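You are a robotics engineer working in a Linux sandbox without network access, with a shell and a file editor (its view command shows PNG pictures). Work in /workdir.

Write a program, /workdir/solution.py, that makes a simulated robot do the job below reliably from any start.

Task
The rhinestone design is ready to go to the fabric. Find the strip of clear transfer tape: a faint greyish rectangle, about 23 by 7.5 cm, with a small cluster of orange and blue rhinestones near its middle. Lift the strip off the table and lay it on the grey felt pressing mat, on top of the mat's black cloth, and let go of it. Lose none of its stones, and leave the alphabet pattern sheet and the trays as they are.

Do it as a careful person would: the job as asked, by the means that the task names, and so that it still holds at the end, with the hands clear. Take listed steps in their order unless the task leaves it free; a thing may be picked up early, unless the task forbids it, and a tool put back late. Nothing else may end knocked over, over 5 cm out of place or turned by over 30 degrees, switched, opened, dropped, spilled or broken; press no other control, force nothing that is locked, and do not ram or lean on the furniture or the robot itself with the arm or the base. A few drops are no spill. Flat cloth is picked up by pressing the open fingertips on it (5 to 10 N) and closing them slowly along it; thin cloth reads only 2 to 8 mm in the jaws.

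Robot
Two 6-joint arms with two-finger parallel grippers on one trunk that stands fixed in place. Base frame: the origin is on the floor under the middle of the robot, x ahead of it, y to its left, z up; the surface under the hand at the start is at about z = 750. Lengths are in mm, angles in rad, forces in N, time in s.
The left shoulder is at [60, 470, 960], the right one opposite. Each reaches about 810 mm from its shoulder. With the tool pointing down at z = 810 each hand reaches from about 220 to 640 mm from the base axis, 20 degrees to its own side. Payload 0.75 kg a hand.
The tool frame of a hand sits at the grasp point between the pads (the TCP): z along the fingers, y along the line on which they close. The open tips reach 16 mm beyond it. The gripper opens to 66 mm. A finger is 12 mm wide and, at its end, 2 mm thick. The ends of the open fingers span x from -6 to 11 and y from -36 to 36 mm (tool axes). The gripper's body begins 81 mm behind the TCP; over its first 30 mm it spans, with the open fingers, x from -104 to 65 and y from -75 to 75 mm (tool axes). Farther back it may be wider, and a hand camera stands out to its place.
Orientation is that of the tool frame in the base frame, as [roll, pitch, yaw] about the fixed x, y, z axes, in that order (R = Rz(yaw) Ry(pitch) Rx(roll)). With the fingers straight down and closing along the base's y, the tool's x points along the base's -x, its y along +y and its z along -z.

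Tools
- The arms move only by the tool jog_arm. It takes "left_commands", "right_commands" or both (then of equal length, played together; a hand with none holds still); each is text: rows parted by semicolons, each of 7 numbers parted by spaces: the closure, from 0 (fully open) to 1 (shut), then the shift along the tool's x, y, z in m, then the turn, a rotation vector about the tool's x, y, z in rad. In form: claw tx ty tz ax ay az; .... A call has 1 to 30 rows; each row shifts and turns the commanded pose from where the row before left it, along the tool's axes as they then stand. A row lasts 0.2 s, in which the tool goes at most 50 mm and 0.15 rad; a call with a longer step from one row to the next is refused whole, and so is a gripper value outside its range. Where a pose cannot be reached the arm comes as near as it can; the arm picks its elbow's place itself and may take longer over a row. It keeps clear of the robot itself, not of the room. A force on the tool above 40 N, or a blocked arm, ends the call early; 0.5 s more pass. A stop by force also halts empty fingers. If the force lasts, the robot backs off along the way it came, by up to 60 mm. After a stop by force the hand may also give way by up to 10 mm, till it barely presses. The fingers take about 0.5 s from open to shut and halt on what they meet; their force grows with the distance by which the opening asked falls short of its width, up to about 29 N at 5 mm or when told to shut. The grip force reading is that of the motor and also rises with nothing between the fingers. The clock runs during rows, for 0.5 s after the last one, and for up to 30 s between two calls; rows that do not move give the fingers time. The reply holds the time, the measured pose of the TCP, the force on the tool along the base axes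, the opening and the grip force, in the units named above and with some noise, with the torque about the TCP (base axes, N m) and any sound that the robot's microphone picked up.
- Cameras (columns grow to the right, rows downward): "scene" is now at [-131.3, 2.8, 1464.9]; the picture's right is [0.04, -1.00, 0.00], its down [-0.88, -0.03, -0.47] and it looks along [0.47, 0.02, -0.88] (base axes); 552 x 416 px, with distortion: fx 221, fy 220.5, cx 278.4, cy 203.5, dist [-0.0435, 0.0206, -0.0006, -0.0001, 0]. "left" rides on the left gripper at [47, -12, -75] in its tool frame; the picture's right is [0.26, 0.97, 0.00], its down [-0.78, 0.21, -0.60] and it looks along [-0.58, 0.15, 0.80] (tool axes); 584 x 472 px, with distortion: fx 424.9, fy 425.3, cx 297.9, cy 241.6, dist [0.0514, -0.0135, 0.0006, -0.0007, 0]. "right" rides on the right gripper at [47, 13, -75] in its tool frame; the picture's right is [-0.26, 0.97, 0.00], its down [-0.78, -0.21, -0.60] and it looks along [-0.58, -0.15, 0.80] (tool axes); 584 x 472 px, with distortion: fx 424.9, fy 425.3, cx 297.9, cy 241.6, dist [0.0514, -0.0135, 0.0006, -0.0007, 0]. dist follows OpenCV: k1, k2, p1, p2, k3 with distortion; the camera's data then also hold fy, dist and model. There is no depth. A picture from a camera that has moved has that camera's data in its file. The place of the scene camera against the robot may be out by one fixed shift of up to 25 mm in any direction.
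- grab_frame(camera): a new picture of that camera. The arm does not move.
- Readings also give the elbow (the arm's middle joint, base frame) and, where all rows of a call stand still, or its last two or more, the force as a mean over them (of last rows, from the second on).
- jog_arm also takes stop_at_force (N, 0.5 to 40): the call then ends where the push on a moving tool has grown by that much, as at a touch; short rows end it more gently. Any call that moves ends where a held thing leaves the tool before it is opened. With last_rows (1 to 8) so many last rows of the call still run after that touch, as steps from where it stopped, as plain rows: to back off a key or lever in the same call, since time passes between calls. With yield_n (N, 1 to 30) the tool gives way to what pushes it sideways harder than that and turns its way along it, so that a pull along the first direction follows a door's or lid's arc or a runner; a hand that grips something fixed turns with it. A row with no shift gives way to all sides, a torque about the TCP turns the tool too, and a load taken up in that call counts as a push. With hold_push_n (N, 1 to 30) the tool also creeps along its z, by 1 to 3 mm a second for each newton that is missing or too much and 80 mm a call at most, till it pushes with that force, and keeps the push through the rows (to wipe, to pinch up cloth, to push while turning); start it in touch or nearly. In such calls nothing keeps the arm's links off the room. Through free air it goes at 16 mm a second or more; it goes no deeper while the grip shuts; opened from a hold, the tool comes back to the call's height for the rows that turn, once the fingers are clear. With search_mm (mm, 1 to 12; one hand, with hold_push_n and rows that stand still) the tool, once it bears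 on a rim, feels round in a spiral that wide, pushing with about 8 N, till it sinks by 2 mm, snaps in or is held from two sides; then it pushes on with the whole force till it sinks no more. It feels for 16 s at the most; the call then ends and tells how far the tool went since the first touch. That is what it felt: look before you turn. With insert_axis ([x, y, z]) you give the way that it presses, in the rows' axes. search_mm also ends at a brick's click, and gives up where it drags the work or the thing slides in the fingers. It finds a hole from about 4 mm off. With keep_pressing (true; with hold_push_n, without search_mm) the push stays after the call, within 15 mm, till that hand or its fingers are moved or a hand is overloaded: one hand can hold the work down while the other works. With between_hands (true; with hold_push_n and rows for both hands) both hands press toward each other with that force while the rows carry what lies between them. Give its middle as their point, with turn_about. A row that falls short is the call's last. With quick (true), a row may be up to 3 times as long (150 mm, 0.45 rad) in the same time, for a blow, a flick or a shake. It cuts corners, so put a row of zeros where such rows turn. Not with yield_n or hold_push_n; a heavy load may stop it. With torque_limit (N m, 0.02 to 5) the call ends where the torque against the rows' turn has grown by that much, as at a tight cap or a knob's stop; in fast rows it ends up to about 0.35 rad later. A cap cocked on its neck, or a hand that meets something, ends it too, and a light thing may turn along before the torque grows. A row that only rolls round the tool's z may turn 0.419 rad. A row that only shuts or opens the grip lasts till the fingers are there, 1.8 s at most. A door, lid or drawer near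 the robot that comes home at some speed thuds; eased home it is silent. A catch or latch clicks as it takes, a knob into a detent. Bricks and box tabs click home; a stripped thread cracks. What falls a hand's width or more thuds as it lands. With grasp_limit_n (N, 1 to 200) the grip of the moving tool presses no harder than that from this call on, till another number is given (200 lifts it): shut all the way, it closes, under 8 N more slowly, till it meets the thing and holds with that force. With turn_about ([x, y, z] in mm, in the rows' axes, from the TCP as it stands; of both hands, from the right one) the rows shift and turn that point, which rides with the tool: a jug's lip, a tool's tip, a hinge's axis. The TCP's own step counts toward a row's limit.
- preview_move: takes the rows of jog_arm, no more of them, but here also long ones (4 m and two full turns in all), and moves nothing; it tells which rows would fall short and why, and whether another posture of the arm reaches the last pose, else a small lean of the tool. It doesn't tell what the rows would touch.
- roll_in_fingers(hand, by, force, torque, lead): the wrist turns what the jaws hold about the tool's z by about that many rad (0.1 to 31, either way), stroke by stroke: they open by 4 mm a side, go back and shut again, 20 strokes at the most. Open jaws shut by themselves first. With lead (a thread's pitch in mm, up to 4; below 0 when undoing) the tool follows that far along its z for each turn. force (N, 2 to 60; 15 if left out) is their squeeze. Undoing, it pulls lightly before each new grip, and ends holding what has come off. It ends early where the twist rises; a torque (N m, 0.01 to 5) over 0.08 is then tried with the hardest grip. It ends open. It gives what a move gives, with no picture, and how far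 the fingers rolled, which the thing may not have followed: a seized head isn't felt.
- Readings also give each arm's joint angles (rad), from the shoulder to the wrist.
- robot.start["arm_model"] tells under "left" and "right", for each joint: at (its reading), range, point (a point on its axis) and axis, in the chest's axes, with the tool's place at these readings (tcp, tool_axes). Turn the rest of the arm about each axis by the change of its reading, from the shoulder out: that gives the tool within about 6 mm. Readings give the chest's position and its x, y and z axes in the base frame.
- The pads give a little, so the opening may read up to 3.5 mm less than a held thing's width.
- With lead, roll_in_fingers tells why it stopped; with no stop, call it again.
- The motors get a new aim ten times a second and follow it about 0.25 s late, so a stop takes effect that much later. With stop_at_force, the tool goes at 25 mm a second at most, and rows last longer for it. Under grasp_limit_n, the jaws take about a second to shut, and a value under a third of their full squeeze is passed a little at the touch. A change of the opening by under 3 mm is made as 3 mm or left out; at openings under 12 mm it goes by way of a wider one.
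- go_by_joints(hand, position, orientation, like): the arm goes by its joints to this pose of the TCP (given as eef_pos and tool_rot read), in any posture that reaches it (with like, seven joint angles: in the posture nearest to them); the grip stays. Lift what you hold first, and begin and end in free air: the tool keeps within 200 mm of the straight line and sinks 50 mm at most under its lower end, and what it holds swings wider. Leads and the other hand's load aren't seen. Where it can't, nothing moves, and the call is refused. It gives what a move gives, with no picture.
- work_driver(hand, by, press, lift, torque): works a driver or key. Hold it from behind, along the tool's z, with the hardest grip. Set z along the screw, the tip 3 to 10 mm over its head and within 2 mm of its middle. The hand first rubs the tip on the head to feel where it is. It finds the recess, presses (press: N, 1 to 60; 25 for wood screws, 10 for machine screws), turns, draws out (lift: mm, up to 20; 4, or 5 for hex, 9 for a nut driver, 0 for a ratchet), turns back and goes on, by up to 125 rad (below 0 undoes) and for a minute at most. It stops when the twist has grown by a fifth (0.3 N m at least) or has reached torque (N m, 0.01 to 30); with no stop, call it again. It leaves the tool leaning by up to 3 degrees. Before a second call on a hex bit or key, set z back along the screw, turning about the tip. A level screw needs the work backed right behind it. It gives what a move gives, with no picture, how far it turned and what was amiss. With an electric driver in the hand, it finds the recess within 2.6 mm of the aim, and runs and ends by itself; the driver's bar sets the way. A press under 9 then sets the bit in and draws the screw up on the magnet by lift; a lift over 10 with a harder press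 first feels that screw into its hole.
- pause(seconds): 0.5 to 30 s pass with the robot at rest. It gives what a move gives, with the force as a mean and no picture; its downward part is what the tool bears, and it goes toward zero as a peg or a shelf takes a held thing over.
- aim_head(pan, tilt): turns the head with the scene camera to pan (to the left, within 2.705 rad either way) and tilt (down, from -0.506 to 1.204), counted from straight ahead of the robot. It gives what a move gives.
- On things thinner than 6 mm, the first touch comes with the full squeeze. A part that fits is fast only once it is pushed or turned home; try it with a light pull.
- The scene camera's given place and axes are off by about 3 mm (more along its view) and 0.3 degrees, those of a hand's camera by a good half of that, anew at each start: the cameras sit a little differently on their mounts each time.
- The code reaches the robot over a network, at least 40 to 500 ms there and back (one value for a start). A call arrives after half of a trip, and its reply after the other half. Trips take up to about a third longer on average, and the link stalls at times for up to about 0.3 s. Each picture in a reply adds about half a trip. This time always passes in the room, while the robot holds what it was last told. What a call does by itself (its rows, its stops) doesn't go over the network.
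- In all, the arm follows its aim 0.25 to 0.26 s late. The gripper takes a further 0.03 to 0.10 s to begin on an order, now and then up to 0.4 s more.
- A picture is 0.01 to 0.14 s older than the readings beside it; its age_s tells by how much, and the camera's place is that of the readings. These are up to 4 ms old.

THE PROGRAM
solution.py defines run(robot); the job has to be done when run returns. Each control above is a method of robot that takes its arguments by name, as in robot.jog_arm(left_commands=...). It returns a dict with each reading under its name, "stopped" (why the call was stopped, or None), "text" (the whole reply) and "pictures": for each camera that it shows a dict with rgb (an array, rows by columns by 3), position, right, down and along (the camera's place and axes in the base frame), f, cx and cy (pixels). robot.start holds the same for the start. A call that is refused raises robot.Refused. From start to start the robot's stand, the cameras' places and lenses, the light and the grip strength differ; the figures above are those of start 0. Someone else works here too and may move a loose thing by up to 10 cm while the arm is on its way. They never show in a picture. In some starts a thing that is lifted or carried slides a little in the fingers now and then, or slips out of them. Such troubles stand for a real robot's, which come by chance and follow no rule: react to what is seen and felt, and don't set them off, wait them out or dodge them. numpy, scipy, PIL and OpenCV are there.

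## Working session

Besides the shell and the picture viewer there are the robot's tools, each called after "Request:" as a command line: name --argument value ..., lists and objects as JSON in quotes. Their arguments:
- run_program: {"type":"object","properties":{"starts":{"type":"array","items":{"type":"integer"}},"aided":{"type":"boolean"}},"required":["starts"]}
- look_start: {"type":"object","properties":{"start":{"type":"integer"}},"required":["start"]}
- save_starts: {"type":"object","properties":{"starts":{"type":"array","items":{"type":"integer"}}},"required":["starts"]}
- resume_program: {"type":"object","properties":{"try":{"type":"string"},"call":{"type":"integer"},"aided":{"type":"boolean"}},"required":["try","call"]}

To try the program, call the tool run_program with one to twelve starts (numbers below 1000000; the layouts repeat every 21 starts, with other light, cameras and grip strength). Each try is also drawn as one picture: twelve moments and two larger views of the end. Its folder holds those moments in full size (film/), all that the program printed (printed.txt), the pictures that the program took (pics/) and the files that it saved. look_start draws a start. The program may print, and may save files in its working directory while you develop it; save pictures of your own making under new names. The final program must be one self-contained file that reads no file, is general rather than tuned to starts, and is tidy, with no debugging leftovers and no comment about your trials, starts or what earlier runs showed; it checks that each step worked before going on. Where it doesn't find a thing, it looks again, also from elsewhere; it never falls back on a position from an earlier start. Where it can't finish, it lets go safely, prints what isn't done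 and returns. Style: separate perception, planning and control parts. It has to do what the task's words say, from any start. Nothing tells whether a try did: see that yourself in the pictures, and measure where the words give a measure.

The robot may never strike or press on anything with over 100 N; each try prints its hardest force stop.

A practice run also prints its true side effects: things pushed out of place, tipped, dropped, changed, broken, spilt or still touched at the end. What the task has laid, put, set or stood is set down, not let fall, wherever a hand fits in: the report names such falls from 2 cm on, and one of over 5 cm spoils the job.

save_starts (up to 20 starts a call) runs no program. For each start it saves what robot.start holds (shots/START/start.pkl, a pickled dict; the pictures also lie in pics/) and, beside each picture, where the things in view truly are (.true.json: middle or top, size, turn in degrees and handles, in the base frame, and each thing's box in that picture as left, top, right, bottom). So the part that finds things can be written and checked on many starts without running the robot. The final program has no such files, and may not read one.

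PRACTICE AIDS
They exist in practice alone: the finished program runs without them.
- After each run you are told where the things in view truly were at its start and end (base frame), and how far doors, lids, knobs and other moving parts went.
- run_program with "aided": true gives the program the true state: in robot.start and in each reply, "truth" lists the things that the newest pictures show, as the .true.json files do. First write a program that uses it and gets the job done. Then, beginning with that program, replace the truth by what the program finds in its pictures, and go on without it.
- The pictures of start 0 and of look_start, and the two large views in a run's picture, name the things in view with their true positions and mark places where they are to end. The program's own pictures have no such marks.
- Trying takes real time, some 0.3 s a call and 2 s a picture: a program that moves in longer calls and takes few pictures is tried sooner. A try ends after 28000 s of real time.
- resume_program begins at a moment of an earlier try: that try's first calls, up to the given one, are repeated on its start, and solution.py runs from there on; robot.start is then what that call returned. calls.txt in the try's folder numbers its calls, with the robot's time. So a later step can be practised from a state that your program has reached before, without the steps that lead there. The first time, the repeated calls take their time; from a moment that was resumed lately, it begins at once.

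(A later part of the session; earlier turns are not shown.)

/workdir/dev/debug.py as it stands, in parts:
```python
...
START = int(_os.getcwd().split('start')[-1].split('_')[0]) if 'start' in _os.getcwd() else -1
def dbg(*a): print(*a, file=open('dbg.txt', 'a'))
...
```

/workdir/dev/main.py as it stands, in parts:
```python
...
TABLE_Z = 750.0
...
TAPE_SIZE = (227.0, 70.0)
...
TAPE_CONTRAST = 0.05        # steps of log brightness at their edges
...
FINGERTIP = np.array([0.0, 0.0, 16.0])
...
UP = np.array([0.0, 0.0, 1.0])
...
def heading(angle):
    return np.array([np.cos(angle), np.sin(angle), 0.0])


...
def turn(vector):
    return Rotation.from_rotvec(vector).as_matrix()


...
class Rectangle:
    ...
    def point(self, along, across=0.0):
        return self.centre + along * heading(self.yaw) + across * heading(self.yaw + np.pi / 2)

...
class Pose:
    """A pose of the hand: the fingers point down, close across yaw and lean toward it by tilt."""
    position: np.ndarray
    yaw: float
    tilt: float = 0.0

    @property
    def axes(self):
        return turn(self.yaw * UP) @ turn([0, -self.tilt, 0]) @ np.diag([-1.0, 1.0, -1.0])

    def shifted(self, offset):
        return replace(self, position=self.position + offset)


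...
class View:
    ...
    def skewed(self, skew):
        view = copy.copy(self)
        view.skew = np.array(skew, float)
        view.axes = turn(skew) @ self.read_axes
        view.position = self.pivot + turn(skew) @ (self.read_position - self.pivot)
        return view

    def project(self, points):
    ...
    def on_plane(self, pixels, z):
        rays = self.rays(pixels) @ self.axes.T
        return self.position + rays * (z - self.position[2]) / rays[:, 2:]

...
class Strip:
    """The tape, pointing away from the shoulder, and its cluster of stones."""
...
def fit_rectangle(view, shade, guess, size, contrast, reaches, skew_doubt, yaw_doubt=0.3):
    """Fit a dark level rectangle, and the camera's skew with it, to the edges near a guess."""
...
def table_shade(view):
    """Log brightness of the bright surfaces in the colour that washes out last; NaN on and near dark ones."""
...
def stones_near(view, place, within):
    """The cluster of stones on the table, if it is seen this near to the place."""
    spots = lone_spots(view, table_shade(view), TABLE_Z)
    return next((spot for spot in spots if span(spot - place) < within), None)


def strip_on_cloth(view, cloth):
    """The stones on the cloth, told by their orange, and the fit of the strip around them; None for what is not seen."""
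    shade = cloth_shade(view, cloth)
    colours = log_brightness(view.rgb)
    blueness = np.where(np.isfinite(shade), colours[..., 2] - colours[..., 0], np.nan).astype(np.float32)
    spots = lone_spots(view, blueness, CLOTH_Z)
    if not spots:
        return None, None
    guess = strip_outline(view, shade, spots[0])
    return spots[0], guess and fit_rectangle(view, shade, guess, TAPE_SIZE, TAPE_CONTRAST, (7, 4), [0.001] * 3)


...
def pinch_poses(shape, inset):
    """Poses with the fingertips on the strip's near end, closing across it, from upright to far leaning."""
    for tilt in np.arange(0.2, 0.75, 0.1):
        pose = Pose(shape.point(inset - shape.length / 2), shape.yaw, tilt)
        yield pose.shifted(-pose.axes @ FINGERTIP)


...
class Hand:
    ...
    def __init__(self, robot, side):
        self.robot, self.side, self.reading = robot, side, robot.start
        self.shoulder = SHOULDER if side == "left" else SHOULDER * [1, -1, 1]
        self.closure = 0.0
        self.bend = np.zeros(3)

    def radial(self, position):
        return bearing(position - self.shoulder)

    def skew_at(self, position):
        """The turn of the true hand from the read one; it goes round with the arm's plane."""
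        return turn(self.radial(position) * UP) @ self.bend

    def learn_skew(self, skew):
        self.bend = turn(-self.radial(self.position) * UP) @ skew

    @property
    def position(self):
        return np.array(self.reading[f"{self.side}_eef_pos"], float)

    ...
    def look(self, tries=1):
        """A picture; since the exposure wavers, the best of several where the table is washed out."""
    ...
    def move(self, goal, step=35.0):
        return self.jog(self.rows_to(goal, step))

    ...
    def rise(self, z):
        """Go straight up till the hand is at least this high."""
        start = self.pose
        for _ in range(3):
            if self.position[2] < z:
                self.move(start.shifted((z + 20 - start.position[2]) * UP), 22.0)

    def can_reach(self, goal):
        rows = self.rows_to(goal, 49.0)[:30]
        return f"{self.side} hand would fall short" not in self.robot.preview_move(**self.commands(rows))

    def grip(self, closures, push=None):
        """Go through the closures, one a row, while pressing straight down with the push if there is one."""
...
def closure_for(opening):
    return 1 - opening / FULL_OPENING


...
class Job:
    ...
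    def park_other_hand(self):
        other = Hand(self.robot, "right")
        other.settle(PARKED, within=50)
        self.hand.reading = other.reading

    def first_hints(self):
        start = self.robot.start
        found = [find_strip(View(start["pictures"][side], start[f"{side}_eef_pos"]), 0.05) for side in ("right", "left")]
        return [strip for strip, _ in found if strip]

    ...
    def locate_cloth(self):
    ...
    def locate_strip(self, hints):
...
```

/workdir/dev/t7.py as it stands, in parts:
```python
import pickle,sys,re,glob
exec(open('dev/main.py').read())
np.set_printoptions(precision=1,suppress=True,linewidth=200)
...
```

```bash
cd /workdir && cp dev/main.py dev/main_v1.py && python3 - <<'EOF'
s=open('dev/main.py').read()
def sub(a,b):
    global s
    assert s.count(a)==1,(s.count(a),a)
    s=s.replace(a,b)
sub('''        self.bend = np.zeros(3)
''','''        self.joint_errors = np.zeros(4)
''')
sub('''    def skew_at(self, position):
        """The turn of the true hand from the read one; it goes round with the arm's plane."""
        return turn(self.radial(position) * UP) @ self.bend

    def learn_skew(self, skew):
        self.bend = turn(-self.radial(self.position) * UP) @ skew
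''','''    def wrist_axes(self):
        """The axes of the last four joints, as columns."""
        model = self.robot.start["arm_model"][self.side]
        rotation, axes = np.eye(3), []
        for axis, rest, angle in zip(model["axis"], model["at"], self.reading[f"{self.side}_joint angles"]):
            axes.append(rotation @ axis)
            rotation = rotation @ turn(np.multiply(axis, angle - rest))
        return np.array(axes[-4:]).T

    def skew_at(self, position):
        """The turn of the true hand from the read one, which comes of errors in the joints' readings."""
        return turn((self.radial(position) - self.radial(self.position)) * UP) @ self.wrist_axes() @ self.joint_errors

    def learn_skew(self, skew):
        axes = self.wrist_axes()
        self.joint_errors += axes.T @ np.linalg.solve(axes @ axes.T + 0.005 * np.eye(3), skew - axes @ self.joint_errors)
''')
sub('''    tilt: float = 0.0

    @property
    def axes(self):
        return turn(self.yaw * UP) @ turn([0, -self.tilt, 0]) @ np.diag([-1.0, 1.0, -1.0])
''','''    tilt: float = 0.0
    roll: float = 0.0

    @property
    def axes(self):
        return turn(self.yaw * UP) @ turn([self.roll, 0, 0]) @ turn([0, -self.tilt, 0]) @ np.diag([-1.0, 1.0, -1.0])
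''')
sub('''def strip_on_cloth(view, cloth):''','''def strip_from_close(view, strip, tilt_doubt):
    """The strip and the camera's skew as seen from close by, or (None, None) when the strip has moved."""
    stones = stones_near(view, strip.stones, 16)
    if stones is None:
        return None, None
    guess = replace(strip.shape, centre=strip.shape.centre + stones - strip.stones)
    fit = fit_rectangle(view, table_shade(view), guess, TAPE_SIZE, TAPE_CONTRAST, (9, 4, 3),
                        [tilt_doubt, tilt_doubt, 0.001])
    if fit is None or min(fit.support[::2].min(), fit.support[1::2].max()) < 0.5:
        return Strip(guess, stones), view.skew
    dbg("   * close", fit.shape.centre, np.degrees([fit.shape.yaw]), round(fit.shape.length), round(fit.shape.width), fit.support, "skew", np.degrees(view.skew), np.degrees(fit.skew))
    return Strip(fit.shape, view.skewed(fit.skew).on_plane(view.project(stones[None]), TABLE_Z)[0]), fit.skew


def strip_on_cloth(view, cloth):''')
open('dev/main.py','w').write(s)
EOF
cat > dev/exp_pinch.py <<'EOF'

_VAR = [(20,6),(20,10),(24,10),(28,10),(36,10),(24,15)]
_open, _push = _VAR[START % 100 // 2]
def _exp(self):
    hand = self.hand
    hints = self.first_hints(); self.park_other_hand(); cloth = self.locate_cloth()
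    sign = 1 if START % 2 else -1
    for k, off in enumerate([3, -3, 2.2, -2.2, 1.5, -1.5, 0.8, -0.8, 0]):
        strip = self.locate_strip(hints); hints = [strip]
        pose = next(p for p in pinch_poses(strip.shape, 20) if hand.can_reach(p.shifted(-30 * UP)))
        back = -55 * pose.axes[:, 2] - 12 * heading(pose.yaw)
        hand.move(pose.shifted(back + 40 * UP), 25); hand.move(pose.shifted(back), 15)
        strip, skew = strip_from_close(hand.look(6), strip, 0.01 if k == 0 else 0.001)
        if strip is None: continue
        if k == 0: hand.learn_skew(skew)
        pose = Pose(strip.shape.point(20 - strip.shape.length / 2), strip.shape.yaw, pose.tilt, np.radians(sign * off))
        pose = pose.shifted(-pose.axes @ FINGERTIP)
        hand.closure = closure_for(_open)
        hand.move(pose.shifted(25 * UP), 8); hand.move(pose.shifted(12 * UP), 5)
        if k == 0: hand.look()
        hand.grip([hand.closure] * 10, _push)
        roll = np.degrees(np.arcsin(hand.axes[2, 1]))
        if k == 0: hand.look()
        hand.grip([*np.linspace(hand.closure, 0.92, 6)[1:], 1], _push)
        dbg(f"RESULT open {_open} push {_push} want {sign*off} roll {roll:.1f} held {hand.holding}")
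        held = hand.holding
        hand.rise(hand.position[2] + 30)
        if held:
            dbg("RESULT lifted", hand.holding); return
        hand.rise(860)
Job.run = _exp
EOF
cat dev/main.py dev/debug.py dev/exp_pinch.py > solution.py && python3 -c "import ast;ast.parse(open('solution.py').read())"
```

```text
(no output)
```

Request:
run_program --starts '[300,301,302,303,304,305,306,307,308,309,310,311]' --aided true

```text
start 300: the program ran to its end; ended at 120 s after 97 calls; force stops 0; side effects: transfer tape is still touched; picture: runs/014_start300/film.png
truly, at the start (base frame, mm): transfer tape middle [515.0, -38.0, 750.0], its own corners [[617.0, -96.0, 750.0], [463.0, 68.0, 750.0], [413.0, 21.0, 750.0], [568.0, -143.0, 750.0]], 100% lying open; pressing mat top [407.0, 230.0, 762.0], turned -135.0 degrees; black patch middle [405.0, 228.0, 762.0], its own corners [[420.0, 379.0, 762.0], [260.0, 187.0, 762.0], [390.0, 78.0, 762.0], [551.0, 270.0, 762.0]], 100% lying open; pressing mat middle [407.0, 230.0, 756.0], turned -135.0 degrees; pattern sheet middle [672.0, 64.0, 750.0], its own corners [[849.0, 25.0, 750.0], [649.0, 244.0, 750.0], [494.0, 102.0, 750.0], [694.0, -117.0, 750.0]], 100% lying open; tray of orange stones middle [608.0, 481.0, 755.0], turned 135.0 degrees
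truly, at the end (base frame, mm): transfer tape middle [492.0, -30.0, 774.0], its own corners [[588.0, -82.0, 750.0], [438.0, 59.0, 783.0], [410.0, 31.0, 783.0], [540.0, -130.0, 750.0]], 87% lying open; pressing mat top [407.0, 230.0, 762.0], turned -135.0 degrees; black patch middle [405.0, 228.0, 762.0], its own corners [[420.0, 379.0, 762.0], [260.0, 187.0, 762.0], [390.0, 78.0, 762.0], [551.0, 270.0, 762.0]], 100% lying open; pressing mat middle [407.0, 230.0, 756.0], turned -135.0 degrees; pattern sheet middle [672.0, 64.0, 750.0], its own corners [[849.0, 25.0, 750.0], [649.0, 244.0, 750.0], [494.0, 102.0, 750.0], [694.0, -117.0, 750.0]], 100% lying open; tray of blue stones middle [820.0, 156.0, 755.0], turned 135.0 degrees; tweezer leg middle [849.0, -74.0, 754.0], turned to -0.0 degrees (shut 0.0, open 4.0); tweezers middle [857.0, -72.0, 754.0], turned 135.0 degrees; roll of transfer tape middle [686.0, -354.0, 784.0], turned 135.0 degrees; tray of green stones middle [714.0, 375.0, 755.0], turned 135.0 degrees
truly, parts that move: tweezer leg turns from 0 (shut) to 4 (open) degrees: -0 at the start, -0 to -0 on the way, -0 at the end

start 301: the program ran to its end; ended at 146 s after 97 calls; force stops 0; side effects: transfer tape is still touched; picture: runs/014_start301/film.png
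truly, at the start (base frame, mm): transfer tape middle [480.0, -73.0, 750.0], its own corners [[582.0, -132.0, 750.0], [427.0, 33.0, 750.0], [378.0, -14.0, 750.0], [532.0, -179.0, 750.0]], 100% lying open; pressing mat top [371.0, 194.0, 762.0], turned -135.0 degrees; black patch middle [370.0, 193.0, 762.0], its own corners [[385.0, 343.0, 762.0], [224.0, 152.0, 762.0], [355.0, 43.0, 762.0], [515.0, 234.0, 762.0]], 100% lying open; pressing mat middle [371.0, 194.0, 756.0], turned -135.0 degrees; tray of orange stones middle [572.0, 446.0, 755.0], turned 135.0 degrees; tray of green stones middle [678.0, 340.0, 755.0], turned 135.0 degrees; pattern sheet middle [636.0, 28.0, 750.0], its own corners [[814.0, -11.0, 750.0], [614.0, 209.0, 750.0], [459.0, 67.0, 750.0], [659.0, -152.0, 750.0]], 100% lying open
truly, at the end (base frame, mm): transfer tape middle [455.0, -63.0, 775.0], its own corners [[547.0, -122.0, 750.0], [410.0, 29.0, 789.0], [383.0, 7.0, 780.0], [495.0, -166.0, 750.0]], 85% lying open; pressing mat top [371.0, 194.0, 762.0], turned -135.0 degrees; black patch middle [370.0, 193.0, 762.0], its own corners [[385.0, 343.0, 762.0], [224.0, 152.0, 762.0], [355.0, 43.0, 762.0], [515.0, 234.0, 762.0]], 100% lying open; pressing mat middle [371.0, 194.0, 756.0], turned -135.0 degrees; pattern sheet middle [636.0, 28.0, 750.0], its own corners [[814.0, -11.0, 750.0], [614.0, 209.0, 750.0], [459.0, 67.0, 750.0], [659.0, -152.0, 750.0]], 100% lying open; tray of blue stones middle [784.0, 121.0, 755.0], turned 135.0 degrees; roll of transfer tape middle [651.0, -389.0, 784.0], turned 135.0 degrees; tweezer leg middle [813.0, -110.0, 754.0], turned to -0.0 degrees (shut 0.0, open 4.0); tweezers middle [822.0, -108.0, 754.0], turned 135.0 degrees; tray of green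 stones middle [678.0, 340.0, 755.0], turned 135.0 degrees
truly, parts that move: tweezer leg turns from 0 (shut) to 4 (open) degrees: -0 at the start, -0 to -0 on the way, -0 at the end

start 302: the program ran to its end; ended at 127 s after 84 calls; force stops 0; side effects: transfer tape is still touched; picture: runs/014_start302/film.png
truly, at the start (base frame, mm): transfer tape middle [445.0, -38.0, 750.0], its own corners [[547.0, -96.0, 750.0], [392.0, 68.0, 750.0], [342.0, 21.0, 750.0], [497.0, -143.0, 750.0]], 100% lying open; pressing mat top [336.0, 230.0, 762.0], turned -135.0 degrees; black patch middle [334.0, 228.0, 762.0], its own corners [[350.0, 379.0, 762.0], [189.0, 187.0, 762.0], [319.0, 78.0, 762.0], [480.0, 270.0, 762.0]], 100% lying open; pressing mat middle [336.0, 230.0, 756.0], turned -135.0 degrees; tray of orange stones middle [537.0, 481.0, 755.0], turned 135.0 degrees; tray of green stones middle [643.0, 375.0, 755.0], turned 135.0 degrees; pattern sheet middle [601.0, 64.0, 750.0], its own corners [[779.0, 25.0, 750.0], [578.0, 244.0, 750.0], [423.0, 102.0, 750.0], [624.0, -117.0, 750.0]], 100% lying open; tray of purple stones middle [749.0, 269.0, 755.0], turned 135.0 degrees; tray of blue stones middle [749.0, 156.0, 755.0], turned 135.0 degrees
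truly, at the end (base frame, mm): transfer tape middle [426.0, -29.0, 774.0], its own corners [[521.0, -81.0, 750.0], [370.0, 59.0, 781.0], [343.0, 31.0, 788.0], [473.0, -130.0, 750.0]], 85% lying open; pressing mat top [336.0, 230.0, 762.0], turned -135.0 degrees; black patch middle [334.0, 228.0, 762.0], its own corners [[350.0, 379.0, 762.0], [189.0, 187.0, 762.0], [319.0, 78.0, 762.0], [480.0, 270.0, 762.0]], 100% lying open; pressing mat middle [336.0, 230.0, 756.0], turned -135.0 degrees; pattern sheet middle [601.0, 64.0, 750.0], its own corners [[779.0, 25.0, 750.0], [578.0, 244.0, 750.0], [423.0, 102.0, 750.0], [624.0, -117.0, 750.0]], 100% lying open; roll of transfer tape middle [615.0, -354.0, 784.0], turned 135.0 degrees; tray of blue stones middle [749.0, 156.0, 755.0], turned 135.0 degrees; tweezer leg middle [778.0, -74.0, 754.0], turned to -0.0 degrees (shut 0.0, open 4.0); tweezers middle [786.0, -72.0, 754.0], turned 135.0 degrees; pot lid middle [658.0, -420.0, 772.0], turned 135.0 degrees; red stone pot middle [658.0, -420.0, 761.0], turned 135.0 degrees; tray of green stones middle [643.0, 375.0, 755.0], turned 135.0 degrees
truly, parts that move: tweezer leg turns from 0 (shut) to 4 (open) degrees: -0 at the start, -0 to -0 on the way, -0 at the end

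start 303: the program ran to its end; ended at 182 s after 110 calls; force stops 0; side effects: transfer tape is still touched; picture: runs/014_start303/film.png
truly, at the start (base frame, mm): transfer tape middle [515.0, -38.0, 750.0], its own corners [[617.0, -96.0, 750.0], [463.0, 68.0, 750.0], [413.0, 21.0, 750.0], [568.0, -143.0, 750.0]], 100% lying open; pressing mat top [407.0, 230.0, 762.0], turned -135.0 degrees; black patch middle [405.0, 228.0, 762.0], its own corners [[420.0, 379.0, 762.0], [260.0, 187.0, 762.0], [390.0, 78.0, 762.0], [551.0, 270.0, 762.0]], 100% lying open; pressing mat middle [407.0, 230.0, 756.0], turned -135.0 degrees; pattern sheet middle [672.0, 64.0, 750.0], its own corners [[849.0, 25.0, 750.0], [649.0, 244.0, 750.0], [494.0, 102.0, 750.0], [694.0, -117.0, 750.0]], 100% lying open; tray of orange stones middle [608.0, 481.0, 755.0], turned 135.0 degrees; tray of green stones middle [714.0, 375.0, 755.0], turned 135.0 degrees
truly, at the end (base frame, mm): transfer tape middle [477.0, -14.0, 769.0], its own corners [[568.0, -78.0, 750.0], [421.0, 75.0, 794.0], [404.0, 60.0, 805.0], [514.0, -119.0, 750.0]], 87% lying open; pressing mat top [406.0, 231.0, 762.0], turned -135.0 degrees; black patch middle [405.0, 229.0, 762.0], its own corners [[421.0, 379.0, 762.0], [259.0, 188.0, 762.0], [389.0, 79.0, 762.0], [550.0, 270.0, 762.0]], 100% lying open; pressing mat middle [406.0, 231.0, 756.0], turned -135.0 degrees; pattern sheet middle [672.0, 64.0, 750.0], its own corners [[849.0, 25.0, 750.0], [649.0, 244.0, 750.0], [494.0, 102.0, 750.0], [694.0, -117.0, 750.0]], 100% lying open; tray of blue stones middle [820.0, 156.0, 755.0], turned 135.0 degrees; tray of green stones middle [714.0, 375.0, 755.0], turned 135.0 degrees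; tweezer leg middle [849.0, -74.0, 754.0], turned to -0.0 degrees (shut 0.0, open 4.0); roll of transfer tape middle [686.0, -354.0, 784.0], turned 135.0 degrees; tweezers middle [857.0, -72.0, 754.0], turned 135.0 degrees
truly, parts that move: tweezer leg turns from 0 (shut) to 4 (open) degrees: -0 at the start, -0 to -0 on the way, -0 at the end

start 304: the program ran to its end; ended at 82 s after 58 calls; force stops 0; side effects: transfer tape is still touched; picture: runs/014_start304/film.png
truly, at the start (base frame, mm): transfer tape middle [480.0, -73.0, 750.0], its own corners [[582.0, -132.0, 750.0], [427.0, 33.0, 750.0], [378.0, -14.0, 750.0], [532.0, -179.0, 750.0]], 100% lying open; pressing mat top [371.0, 194.0, 762.0], turned -135.0 degrees; black patch middle [370.0, 193.0, 762.0], its own corners [[385.0, 343.0, 762.0], [224.0, 152.0, 762.0], [355.0, 43.0, 762.0], [515.0, 234.0, 762.0]], 100% lying open; pressing mat middle [371.0, 194.0, 756.0], turned -135.0 degrees; tray of orange stones middle [572.0, 446.0, 755.0], turned 135.0 degrees; tray of green stones middle [678.0, 340.0, 755.0], turned 135.0 degrees; pattern sheet middle [636.0, 28.0, 750.0], its own corners [[814.0, -11.0, 750.0], [614.0, 209.0, 750.0], [459.0, 67.0, 750.0], [659.0, -152.0, 750.0]], 100% lying open; tray of purple stones middle [784.0, 234.0, 755.0], turned 135.0 degrees
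truly, at the end (base frame, mm): transfer tape middle [477.0, -63.0, 772.0], its own corners [[577.0, -106.0, 750.0], [416.0, 21.0, 776.0], [387.0, -11.0, 789.0], [533.0, -159.0, 750.0]], 88% lying open; pressing mat top [371.0, 194.0, 762.0], turned -135.0 degrees; black patch middle [370.0, 193.0, 762.0], its own corners [[385.0, 343.0, 762.0], [224.0, 152.0, 762.0], [355.0, 43.0, 762.0], [515.0, 234.0, 762.0]], 100% lying open; pressing mat middle [371.0, 194.0, 756.0], turned -135.0 degrees; pattern sheet middle [636.0, 28.0, 750.0], its own corners [[814.0, -11.0, 750.0], [614.0, 209.0, 750.0], [459.0, 67.0, 750.0], [659.0, -152.0, 750.0]], 100% lying open; tray of blue stones middle [784.0, 121.0, 755.0], turned 135.0 degrees; tweezer leg middle [813.0, -110.0, 754.0], turned to -0.0 degrees (shut 0.0, open 4.0); roll of transfer tape middle [651.0, -389.0, 784.0], turned 135.0 degrees; tweezers middle [822.0, -108.0, 754.0], turned 135.0 degrees; tray of green stones middle [678.0, 340.0, 755.0], turned 135.0 degrees; pink sorting tray middle [738.0, -317.0, 755.0], turned -130.0 degrees
truly, parts that move: tweezer leg turns from 0 (shut) to 4 (open) degrees: -0 at the start, -0 to -0 on the way, -0 at the end

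start 305: the program ran to its end; ended at 32 s after 19 calls; force stops 0; side effects: none; picture: runs/014_start305/film.png
truly, at the start (base frame, mm): transfer tape middle [445.0, -38.0, 750.0], its own corners [[547.0, -96.0, 750.0], [392.0, 68.0, 750.0], [342.0, 21.0, 750.0], [497.0, -143.0, 750.0]], 100% lying open; pressing mat top [336.0, 230.0, 762.0], turned -135.0 degrees; black patch middle [334.0, 228.0, 762.0], its own corners [[350.0, 379.0, 762.0], [189.0, 187.0, 762.0], [319.0, 78.0, 762.0], [480.0, 270.0, 762.0]], 100% lying open; pressing mat middle [336.0, 230.0, 756.0], turned -135.0 degrees; pattern sheet middle [601.0, 64.0, 750.0], its own corners [[779.0, 25.0, 750.0], [578.0, 244.0, 750.0], [423.0, 102.0, 750.0], [624.0, -117.0, 750.0]], 100% lying open; tray of orange stones middle [537.0, 481.0, 755.0], turned 135.0 degrees; tray of green stones middle [643.0, 375.0, 755.0], turned 135.0 degrees
truly, at the end (base frame, mm): transfer tape middle [450.0, -33.0, 750.0], its own corners [[551.0, -94.0, 750.0], [400.0, 74.0, 750.0], [349.0, 29.0, 750.0], [500.0, -139.0, 750.0]], 100% lying open; pressing mat top [336.0, 230.0, 762.0], turned -135.0 degrees; rhinestone middle [465.0, -26.0, 751.0], turned -157.0 degrees; rhinestone middle [468.0, -24.0, 751.0], turned 16.0 degrees; rhinestone middle [470.0, -21.0, 751.0], turned -27.0 degrees; rhinestone middle [473.0, -27.0, 751.0], turned -137.0 degrees; rhinestone middle [477.0, -23.0, 751.0], turned -49.0 degrees; rhinestone middle [475.0, -29.0, 751.0], turned -5.0 degrees; rhinestone middle [473.0, -35.0, 751.0], turned -50.0 degrees; rhinestone middle [479.0, -26.0, 751.0], turned -23.0 degrees; rhinestone middle [476.0, -33.0, 751.0], turned -11.0 degrees; rhinestone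 middle [479.0, -30.0, 751.0], turned 36.0 degrees; black patch middle [334.0, 228.0, 762.0], its own corners [[350.0, 379.0, 762.0], [189.0, 187.0, 762.0], [319.0, 78.0, 762.0], [480.0, 270.0, 762.0]], 100% lying open; pressing mat middle [336.0, 230.0, 756.0], turned -135.0 degrees; pattern sheet middle [601.0, 64.0, 750.0], its own corners [[779.0, 25.0, 750.0], [578.0, 244.0, 750.0], [423.0, 102.0, 750.0], [624.0, -117.0, 750.0]], 100% lying open; roll of transfer tape middle [615.0, -354.0, 784.0], turned 135.0 degrees
truly, parts that move: tweezer leg turns from 0 (shut) to 4 (open) degrees: -0 at the start, -0 to -0 on the way, -0 at the end

start 306: the program ran to its end; ended at 138 s after 97 calls; force stops 0; side effects: transfer tape is still touched; picture: runs/014_start306/film.png
truly, at the start (base frame, mm): transfer tape middle [515.0, -38.0, 750.0], its own corners [[617.0, -96.0, 750.0], [463.0, 68.0, 750.0], [413.0, 21.0, 750.0], [568.0, -143.0, 750.0]], 100% lying open; pressing mat top [407.0, 230.0, 762.0], turned -135.0 degrees; black patch middle [405.0, 228.0, 762.0], its own corners [[420.0, 379.0, 762.0], [260.0, 187.0, 762.0], [390.0, 78.0, 762.0], [551.0, 270.0, 762.0]], 100% lying open; pressing mat middle [407.0, 230.0, 756.0], turned -135.0 degrees; tray of orange stones middle [608.0, 481.0, 755.0], turned 135.0 degrees; tray of green stones middle [714.0, 375.0, 755.0], turned 135.0 degrees; pattern sheet middle [672.0, 64.0, 750.0], its own corners [[849.0, 25.0, 750.0], [649.0, 244.0, 750.0], [494.0, 102.0, 750.0], [694.0, -117.0, 750.0]], 100% lying open
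truly, at the end (base frame, mm): transfer tape middle [463.0, -34.0, 776.0], its own corners [[526.0, -118.0, 750.0], [445.0, 58.0, 791.0], [428.0, 52.0, 791.0], [463.0, -142.0, 750.0]], 78% lying open; pressing mat top [407.0, 230.0, 762.0], turned -135.0 degrees; black patch middle [405.0, 228.0, 762.0], its own corners [[420.0, 379.0, 762.0], [260.0, 187.0, 762.0], [390.0, 78.0, 762.0], [551.0, 270.0, 762.0]], 100% lying open; pressing mat middle [407.0, 230.0, 756.0], turned -135.0 degrees; pattern sheet middle [672.0, 64.0, 750.0], its own corners [[849.0, 25.0, 750.0], [649.0, 244.0, 750.0], [494.0, 102.0, 750.0], [694.0, -117.0, 750.0]], 100% lying open; tray of blue stones middle [820.0, 156.0, 755.0], turned 135.0 degrees; tweezer leg middle [849.0, -74.0, 754.0], turned to -0.0 degrees (shut 0.0, open 4.0); tweezers middle [857.0, -72.0, 754.0], turned 135.0 degrees; tray of green stones middle [714.0, 375.0, 755.0], turned 135.0 degrees; roll of transfer tape middle [686.0, -354.0, 784.0], turned 135.0 degrees
truly, parts that move: tweezer leg turns from 0 (shut) to 4 (open) degrees: -0 at the start, -0 to -0 on the way, -0 at the end

start 307: the program ran to its end; ended at 148 s after 84 calls; force stops 0; side effects: transfer tape is still touched; picture: runs/014_start307/film.png
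truly, at the start (base frame, mm): transfer tape middle [480.0, -73.0, 750.0], its own corners [[582.0, -132.0, 750.0], [427.0, 33.0, 750.0], [378.0, -14.0, 750.0], [532.0, -179.0, 750.0]], 100% lying open; pressing mat top [371.0, 194.0, 762.0], turned -135.0 degrees; black patch middle [370.0, 193.0, 762.0], its own corners [[385.0, 343.0, 762.0], [224.0, 152.0, 762.0], [355.0, 43.0, 762.0], [515.0, 234.0, 762.0]], 100% lying open; pressing mat middle [371.0, 194.0, 756.0], turned -135.0 degrees; tray of orange stones middle [572.0, 446.0, 755.0], turned 135.0 degrees; tray of green stones middle [678.0, 340.0, 755.0], turned 135.0 degrees; pattern sheet middle [636.0, 28.0, 750.0], its own corners [[814.0, -11.0, 750.0], [614.0, 209.0, 750.0], [459.0, 67.0, 750.0], [659.0, -152.0, 750.0]], 100% lying open; tray of purple stones middle [784.0, 234.0, 755.0], turned 135.0 degrees
truly, at the end (base frame, mm): transfer tape middle [455.0, -76.0, 768.0], its own corners [[544.0, -145.0, 750.0], [417.0, 23.0, 788.0], [377.0, 1.0, 787.0], [487.0, -184.0, 750.0]], 93% lying open; pressing mat top [371.0, 194.0, 762.0], turned -135.0 degrees; black patch middle [370.0, 193.0, 762.0], its own corners [[385.0, 343.0, 762.0], [224.0, 152.0, 762.0], [355.0, 43.0, 762.0], [515.0, 234.0, 762.0]], 100% lying open; pressing mat middle [371.0, 194.0, 756.0], turned -135.0 degrees; pattern sheet middle [636.0, 28.0, 750.0], its own corners [[814.0, -11.0, 750.0], [614.0, 209.0, 750.0], [459.0, 67.0, 750.0], [659.0, -152.0, 750.0]], 100% lying open; tray of blue stones middle [784.0, 121.0, 755.0], turned 135.0 degrees; roll of transfer tape middle [651.0, -389.0, 784.0], turned 135.0 degrees; tweezer leg middle [813.0, -110.0, 754.0], turned to -0.0 degrees (shut 0.0, open 4.0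); tweezers middle [822.0, -108.0, 754.0], turned 135.0 degrees; tray of green stones middle [678.0, 340.0, 755.0], turned 135.0 degrees; tray of purple stones middle [784.0, 234.0, 755.0], turned 135.0 degrees
truly, parts that move: tweezer leg turns from 0 (shut) to 4 (open) degrees: -0 at the start, -0 to -0 on the way, -0 at the end

start 308: the program ran to its end; ended at 67 s after 45 calls; force stops 0; side effects: none; picture: runs/014_start308/film.png
truly, at the start (base frame, mm): transfer tape middle [445.0, -38.0, 750.0], its own corners [[547.0, -96.0, 750.0], [392.0, 68.0, 750.0], [342.0, 21.0, 750.0], [497.0, -143.0, 750.0]], 100% lying open; pressing mat top [336.0, 230.0, 762.0], turned -135.0 degrees; black patch middle [334.0, 228.0, 762.0], its own corners [[350.0, 379.0, 762.0], [189.0, 187.0, 762.0], [319.0, 78.0, 762.0], [480.0, 270.0, 762.0]], 100% lying open; pressing mat middle [336.0, 230.0, 756.0], turned -135.0 degrees; tray of orange stones middle [537.0, 481.0, 755.0], turned 135.0 degrees; tray of green stones middle [643.0, 375.0, 755.0], turned 135.0 degrees; pattern sheet middle [601.0, 64.0, 750.0], its own corners [[779.0, 25.0, 750.0], [578.0, 244.0, 750.0], [423.0, 102.0, 750.0], [624.0, -117.0, 750.0]], 100% lying open; tray of purple stones middle [749.0, 269.0, 755.0], turned 135.0 degrees
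truly, at the end (base frame, mm): transfer tape middle [427.0, -49.0, 751.0], its own corners [[523.0, -118.0, 750.0], [386.0, 59.0, 751.0], [331.0, 19.0, 750.0], [469.0, -159.0, 750.0]], 100% lying open; pressing mat top [336.0, 230.0, 762.0], turned -135.0 degrees; black patch middle [334.0, 228.0, 762.0], its own corners [[350.0, 379.0, 762.0], [189.0, 187.0, 762.0], [319.0, 78.0, 762.0], [480.0, 270.0, 762.0]], 100% lying open; pressing mat middle [336.0, 230.0, 756.0], turned -135.0 degrees; pattern sheet middle [601.0, 64.0, 750.0], its own corners [[779.0, 25.0, 750.0], [578.0, 244.0, 750.0], [423.0, 102.0, 750.0], [624.0, -117.0, 750.0]], 100% lying open; roll of transfer tape middle [615.0, -354.0, 784.0], turned 135.0 degrees; tray of blue stones middle [749.0, 156.0, 755.0], turned 135.0 degrees; tweezer leg middle [778.0, -74.0, 754.0], turned to -0.0 degrees (shut 0.0, open 4.0); tweezers middle [786.0, -72.0, 754.0], turned 135.0 degrees; pot lid middle [658.0, -420.0, 772.0], turned 135.0 degrees; red stone pot middle [658.0, -420.0, 761.0], turned 135.0 degrees; tray of purple stones middle [749.0, 269.0, 755.0], turned 135.0 degrees; pink sorting tray middle [702.0, -282.0, 755.0], turned -130.0 degrees
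truly, parts that move: tweezer leg turns from 0 (shut) to 4 (open) degrees: -0 at the start, -0 to -0 on the way, -0 at the end

start 309: the program ran to its end; ended at 115 s after 84 calls; force stops 0; side effects: none; picture: runs/014_start309/film.png
truly, at the start (base frame, mm): transfer tape middle [515.0, -38.0, 750.0], its own corners [[617.0, -96.0, 750.0], [463.0, 68.0, 750.0], [413.0, 21.0, 750.0], [568.0, -143.0, 750.0]], 100% lying open; pressing mat top [407.0, 230.0, 762.0], turned -135.0 degrees; black patch middle [405.0, 228.0, 762.0], its own corners [[420.0, 379.0, 762.0], [260.0, 187.0, 762.0], [390.0, 78.0, 762.0], [551.0, 270.0, 762.0]], 100% lying open; pressing mat middle [407.0, 230.0, 756.0], turned -135.0 degrees; tray of orange stones middle [608.0, 481.0, 755.0], turned 135.0 degrees; tray of green stones middle [714.0, 375.0, 755.0], turned 135.0 degrees; pattern sheet middle [672.0, 64.0, 750.0], its own corners [[849.0, 25.0, 750.0], [649.0, 244.0, 750.0], [494.0, 102.0, 750.0], [694.0, -117.0, 750.0]], 100% lying open
truly, at the end (base frame, mm): transfer tape middle [508.0, -21.0, 751.0], its own corners [[612.0, -77.0, 750.0], [451.0, 82.0, 750.0], [406.0, 37.0, 750.0], [564.0, -125.0, 750.0]], 100% lying open; pressing mat top [407.0, 230.0, 762.0], turned -135.0 degrees; black patch middle [405.0, 228.0, 762.0], its own corners [[420.0, 379.0, 762.0], [260.0, 187.0, 762.0], [390.0, 78.0, 762.0], [551.0, 270.0, 762.0]], 100% lying open; pressing mat middle [407.0, 230.0, 756.0], turned -135.0 degrees; pattern sheet middle [672.0, 64.0, 750.0], its own corners [[849.0, 25.0, 750.0], [649.0, 244.0, 750.0], [494.0, 102.0, 750.0], [694.0, -117.0, 750.0]], 100% lying open; tray of blue stones middle [820.0, 156.0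, 755.0], turned 135.0 degrees; tray of green stones middle [714.0, 375.0, 755.0], turned 135.0 degrees; tweezer leg middle [849.0, -74.0, 754.0], turned to -0.0 degrees (shut 0.0, open 4.0); tweezers middle [857.0, -72.0, 754.0], turned 135.0 degrees; tray of purple stones middle [820.0, 269.0, 755.0], turned 135.0 degrees; roll of transfer tape middle [686.0, -354.0, 784.0], turned 135.0 degrees
truly, parts that move: tweezer leg turns from 0 (shut) to 4 (open) degrees: -0 at the start, -0 to -0 on the way, -0 at the end

start 310: the program ran to its end; ended at 40 s after 24 calls; force stops 0; side effects: none; picture: runs/014_start310/film.png
truly, at the start (base frame, mm): transfer tape middle [480.0, -73.0, 750.0], its own corners [[582.0, -132.0, 750.0], [427.0, 33.0, 750.0], [378.0, -14.0, 750.0], [532.0, -179.0, 750.0]], 100% lying open; pressing mat top [371.0, 194.0, 762.0], turned -135.0 degrees; black patch middle [370.0, 193.0, 762.0], its own corners [[385.0, 343.0, 762.0], [224.0, 152.0, 762.0], [355.0, 43.0, 762.0], [515.0, 234.0, 762.0]], 100% lying open; pressing mat middle [371.0, 194.0, 756.0], turned -135.0 degrees; tray of orange stones middle [572.0, 446.0, 755.0], turned 135.0 degrees; tray of green stones middle [678.0, 340.0, 755.0], turned 135.0 degrees; pattern sheet middle [636.0, 28.0, 750.0], its own corners [[814.0, -11.0, 750.0], [614.0, 209.0, 750.0], [459.0, 67.0, 750.0], [659.0, -152.0, 750.0]], 100% lying open; tray of purple stones middle [784.0, 234.0, 755.0], turned 135.0 degrees
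truly, at the end (base frame, mm): transfer tape middle [465.0, -78.0, 752.0], its own corners [[558.0, -150.0, 750.0], [423.0, 30.0, 750.0], [374.0, -4.0, 750.0], [502.0, -190.0, 750.0]], 100% lying open; pressing mat top [371.0, 194.0, 762.0], turned -135.0 degrees; rhinestone middle [480.0, -73.0, 751.0], turned -164.0 degrees; rhinestone middle [483.0, -71.0, 751.0], turned 9.0 degrees; rhinestone middle [486.0, -69.0, 751.0], turned -34.0 degrees; rhinestone middle [488.0, -75.0, 751.0], turned -143.0 degrees; rhinestone middle [492.0, -72.0, 751.0], turned -56.0 degrees; rhinestone middle [490.0, -77.0, 751.0], turned -11.0 degrees; rhinestone middle [494.0, -74.0, 751.0], turned -30.0 degrees; rhinestone middle [488.0, -83.0, 751.0], turned -56.0 degrees; rhinestone middle [490.0, -81.0, 751.0], turned -18.0 degrees; rhinestone middle [493.0, -79.0, 751.0], turned 30.0 degrees; black patch middle [370.0, 193.0, 762.0], its own corners [[385.0, 343.0, 762.0], [224.0, 152.0, 762.0], [355.0, 43.0, 762.0], [515.0, 234.0, 762.0]], 100% lying open; pressing mat middle [371.0, 194.0, 756.0], turned -135.0 degrees; pattern sheet middle [636.0, 28.0, 750.0], its own corners [[814.0, -11.0, 750.0], [614.0, 209.0, 750.0], [459.0, 67.0, 750.0], [659.0, -152.0, 750.0]], 100% lying open; tray of blue stones middle [784.0, 121.0, 755.0], turned 135.0 degrees
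truly, parts that move: tweezer leg turns from 0 (shut) to 4 (open) degrees: -0 at the start, -0 to -0 on the way, -0 at the end

start 311: the program ran to its end; ended at 74 s after 45 calls; force stops 0; side effects: none; picture: runs/014_start311/film.png
truly, at the start (base frame, mm): transfer tape middle [445.0, -38.0, 750.0], its own corners [[547.0, -96.0, 750.0], [392.0, 68.0, 750.0], [342.0, 21.0, 750.0], [497.0, -143.0, 750.0]], 100% lying open; pressing mat top [336.0, 230.0, 762.0], turned -135.0 degrees; black patch middle [334.0, 228.0, 762.0], its own corners [[350.0, 379.0, 762.0], [189.0, 187.0, 762.0], [319.0, 78.0, 762.0], [480.0, 270.0, 762.0]], 100% lying open; pressing mat middle [336.0, 230.0, 756.0], turned -135.0 degrees; tray of orange stones middle [537.0, 481.0, 755.0], turned 135.0 degrees; tray of green stones middle [643.0, 375.0, 755.0], turned 135.0 degrees; pattern sheet middle [601.0, 64.0, 750.0], its own corners [[779.0, 25.0, 750.0], [578.0, 244.0, 750.0], [423.0, 102.0, 750.0], [624.0, -117.0, 750.0]], 100% lying open; tray of purple stones middle [749.0, 269.0, 755.0], turned 135.0 degrees
truly, at the end (base frame, mm): transfer tape middle [432.0, -41.0, 754.0], its own corners [[522.0, -116.0, 750.0], [396.0, 61.0, 750.0], [352.0, 40.0, 750.0], [465.0, -153.0, 750.0]], 96% lying open; pressing mat top [336.0, 230.0, 762.0], turned -135.0 degrees; black patch middle [334.0, 228.0, 762.0], its own corners [[350.0, 379.0, 762.0], [189.0, 187.0, 762.0], [319.0, 78.0, 762.0], [480.0, 270.0, 762.0]], 100% lying open; pressing mat middle [336.0, 230.0, 756.0], turned -135.0 degrees; pattern sheet middle [601.0, 64.0, 750.0], its own corners [[779.0, 25.0, 750.0], [578.0, 244.0, 750.0], [423.0, 102.0, 750.0], [624.0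, -117.0, 750.0]], 100% lying open; roll of transfer tape middle [615.0, -354.0, 784.0], turned 135.0 degrees; tray of blue stones middle [749.0, 156.0, 755.0], turned 135.0 degrees; tweezer leg middle [778.0, -74.0, 754.0], turned to -0.0 degrees (shut 0.0, open 4.0); tweezers middle [786.0, -72.0, 754.0], turned 135.0 degrees; pot lid middle [658.0, -420.0, 772.0], turned 135.0 degrees; red stone pot middle [658.0, -420.0, 761.0], turned 135.0 degrees; tray of green stones middle [643.0, 375.0, 755.0], turned 135.0 degrees; tray of purple stones middle [749.0, 269.0, 755.0], turned 135.0 degrees; pink sorting tray middle [702.0, -282.0, 755.0], turned -130.0 degrees
truly, parts that move: tweezer leg turns from 0 (shut) to 4 (open) degrees: -0 at the start, -0 to -0 on the way, -0 at the end
```

```bash
cd /workdir; for d in runs/014_*; do echo "== $d $(grep -m1 '\* close' $d/dbg.txt | sed 's/.*skew//')"; grep RESULT $d/dbg.txt | sed 's/RESULT //' | tr '\n' ';' | sed -E 's/;open [0-9]+ push [0-9]+/;/g'; echo; python3 dev/slide.py $d | sed -E 's/.* slide (\[.*\]) top ([0-9]+).*/\1 \2/' | tr '\n' ';'; echo; tail -3 $d/printed.txt | cut -c1-200; done
```

```text
== runs/014_start300  [ 3.2 -1.3 -2.1] [ 3.5 -1.2 -2.1]
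open 20 push 6 want -3 roll -3.1 held False; want 3 roll 3.0 held False; want -2.2 roll -2.3 held False; want 2.2 roll 2.4 held False; want -1.5 roll -1.5 held False; want 1.5 roll 1.6 held False; want -0.8 roll -1.1 held True;lifted True;

== runs/014_start301  [ 2.9 -4.  -3.3] [ 3.3 -3.8 -3.3]
open 20 push 6 want 3 roll 3.1 held False; want -3 roll -3.0 held False; want 2.2 roll 2.2 held False; want -2.2 roll -2.2 held False; want 1.5 roll 1.6 held False; want -1.5 roll -1.7 held False; want 0.8 roll 0.4 held True;lifted True;

== runs/014_start302  [ 0.1 -0.1 -0.4] [ 0.4 -0.2 -0.4]
open 20 push 10 want -3 roll -3.4 held False; want 3 roll 2.6 held False; want -2.2 roll -2.6 held False; want 2.2 roll 1.7 held False; want -1.5 roll -1.8 held False; want 1.5 roll 1.2 held True;lifted True;

== runs/014_start303  [ 0.8 -0.9 -1.3] [ 0.7 -1.3 -1.3]
open 20 push 10 want 3 roll 2.9 held False; want -3 roll -3.0 held False; want 2.2 roll 2.1 held False; want -2.2 roll -2.2 held False; want 1.5 roll 1.3 held False; want -1.5 roll -1.8 held False; want 0.8 roll 0.8 held False; want -0.8 roll -1.0 held True;lifted True;

== runs/014_start304  [-0.9  3.4  4.4] [-0.5  3.   4.4]
open 24 push 10 want -3 roll -3.5 held False; want 3 roll 2.5 held False; want -2.2 roll -2.8 held False; want 2.2 roll 1.8 held True;lifted True;

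== runs/014_start305  [ 0.6 -0.7 -0.7] [ 0.7 -0.7 -0.7]
open 24 push 10 want 3 roll 2.8 held True;lifted False;

== runs/014_start306  [ 2.3 -1.5 -3.6] [ 2.3 -1.2 -3.6]
open 28 push 10 want -3 roll -3.4 held False; want 3 roll 3.2 held False; want -2.2 roll -2.0 held False; want 2.2 roll 2.3 held False; want -1.5 roll -1.6 held False; want 1.5 roll 1.8 held False; want -0.8 roll -0.4 held True;lifted True;

== runs/014_start307  [ 1.6 -3.1 -2.1] [ 2.  -2.6 -2.1]
open 28 push 10 want 3 roll 2.9 held False; want -3 roll -2.9 held False; want 2.2 roll 2.3 held False; want -2.2 roll -2.3 held False; want 1.5 roll 1.7 held False; want -1.5 roll -1.7 held True;lifted True;

== runs/014_start308  [-0.8  1.1  0.1] [-0.5  1.1  0.1]
open 36 push 10 want -3 roll -3.4 held False; want 3 roll 3.1 held False; want -2.2 roll -2.5 held True;lifted True;

== runs/014_start309  [-0.9  0.7  4.2] [-0.6  0.5  4.2]
open 36 push 10 want 3 roll 3.3 held False; want -3 roll -3.0 held False; want 2.2 roll 2.2 held False; want -2.2 roll -2.2 held False; want 1.5 roll 1.8 held False; want -1.5 roll -1.5 held True;lifted True;

== runs/014_start310  [-2.9  3.1  4.1] [-2.5  2.9  4.1]
open 24 push 15 want -3 roll -3.4 held True;lifted False;

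== runs/014_start311  [-1.9  3.1  0.4] [-1.8  2.9  0.4]
open 24 push 15 want 3 roll 2.9 held False; want -3 roll -3.1 held False; want 2.2 roll 2.3 held True;lifted False;
```

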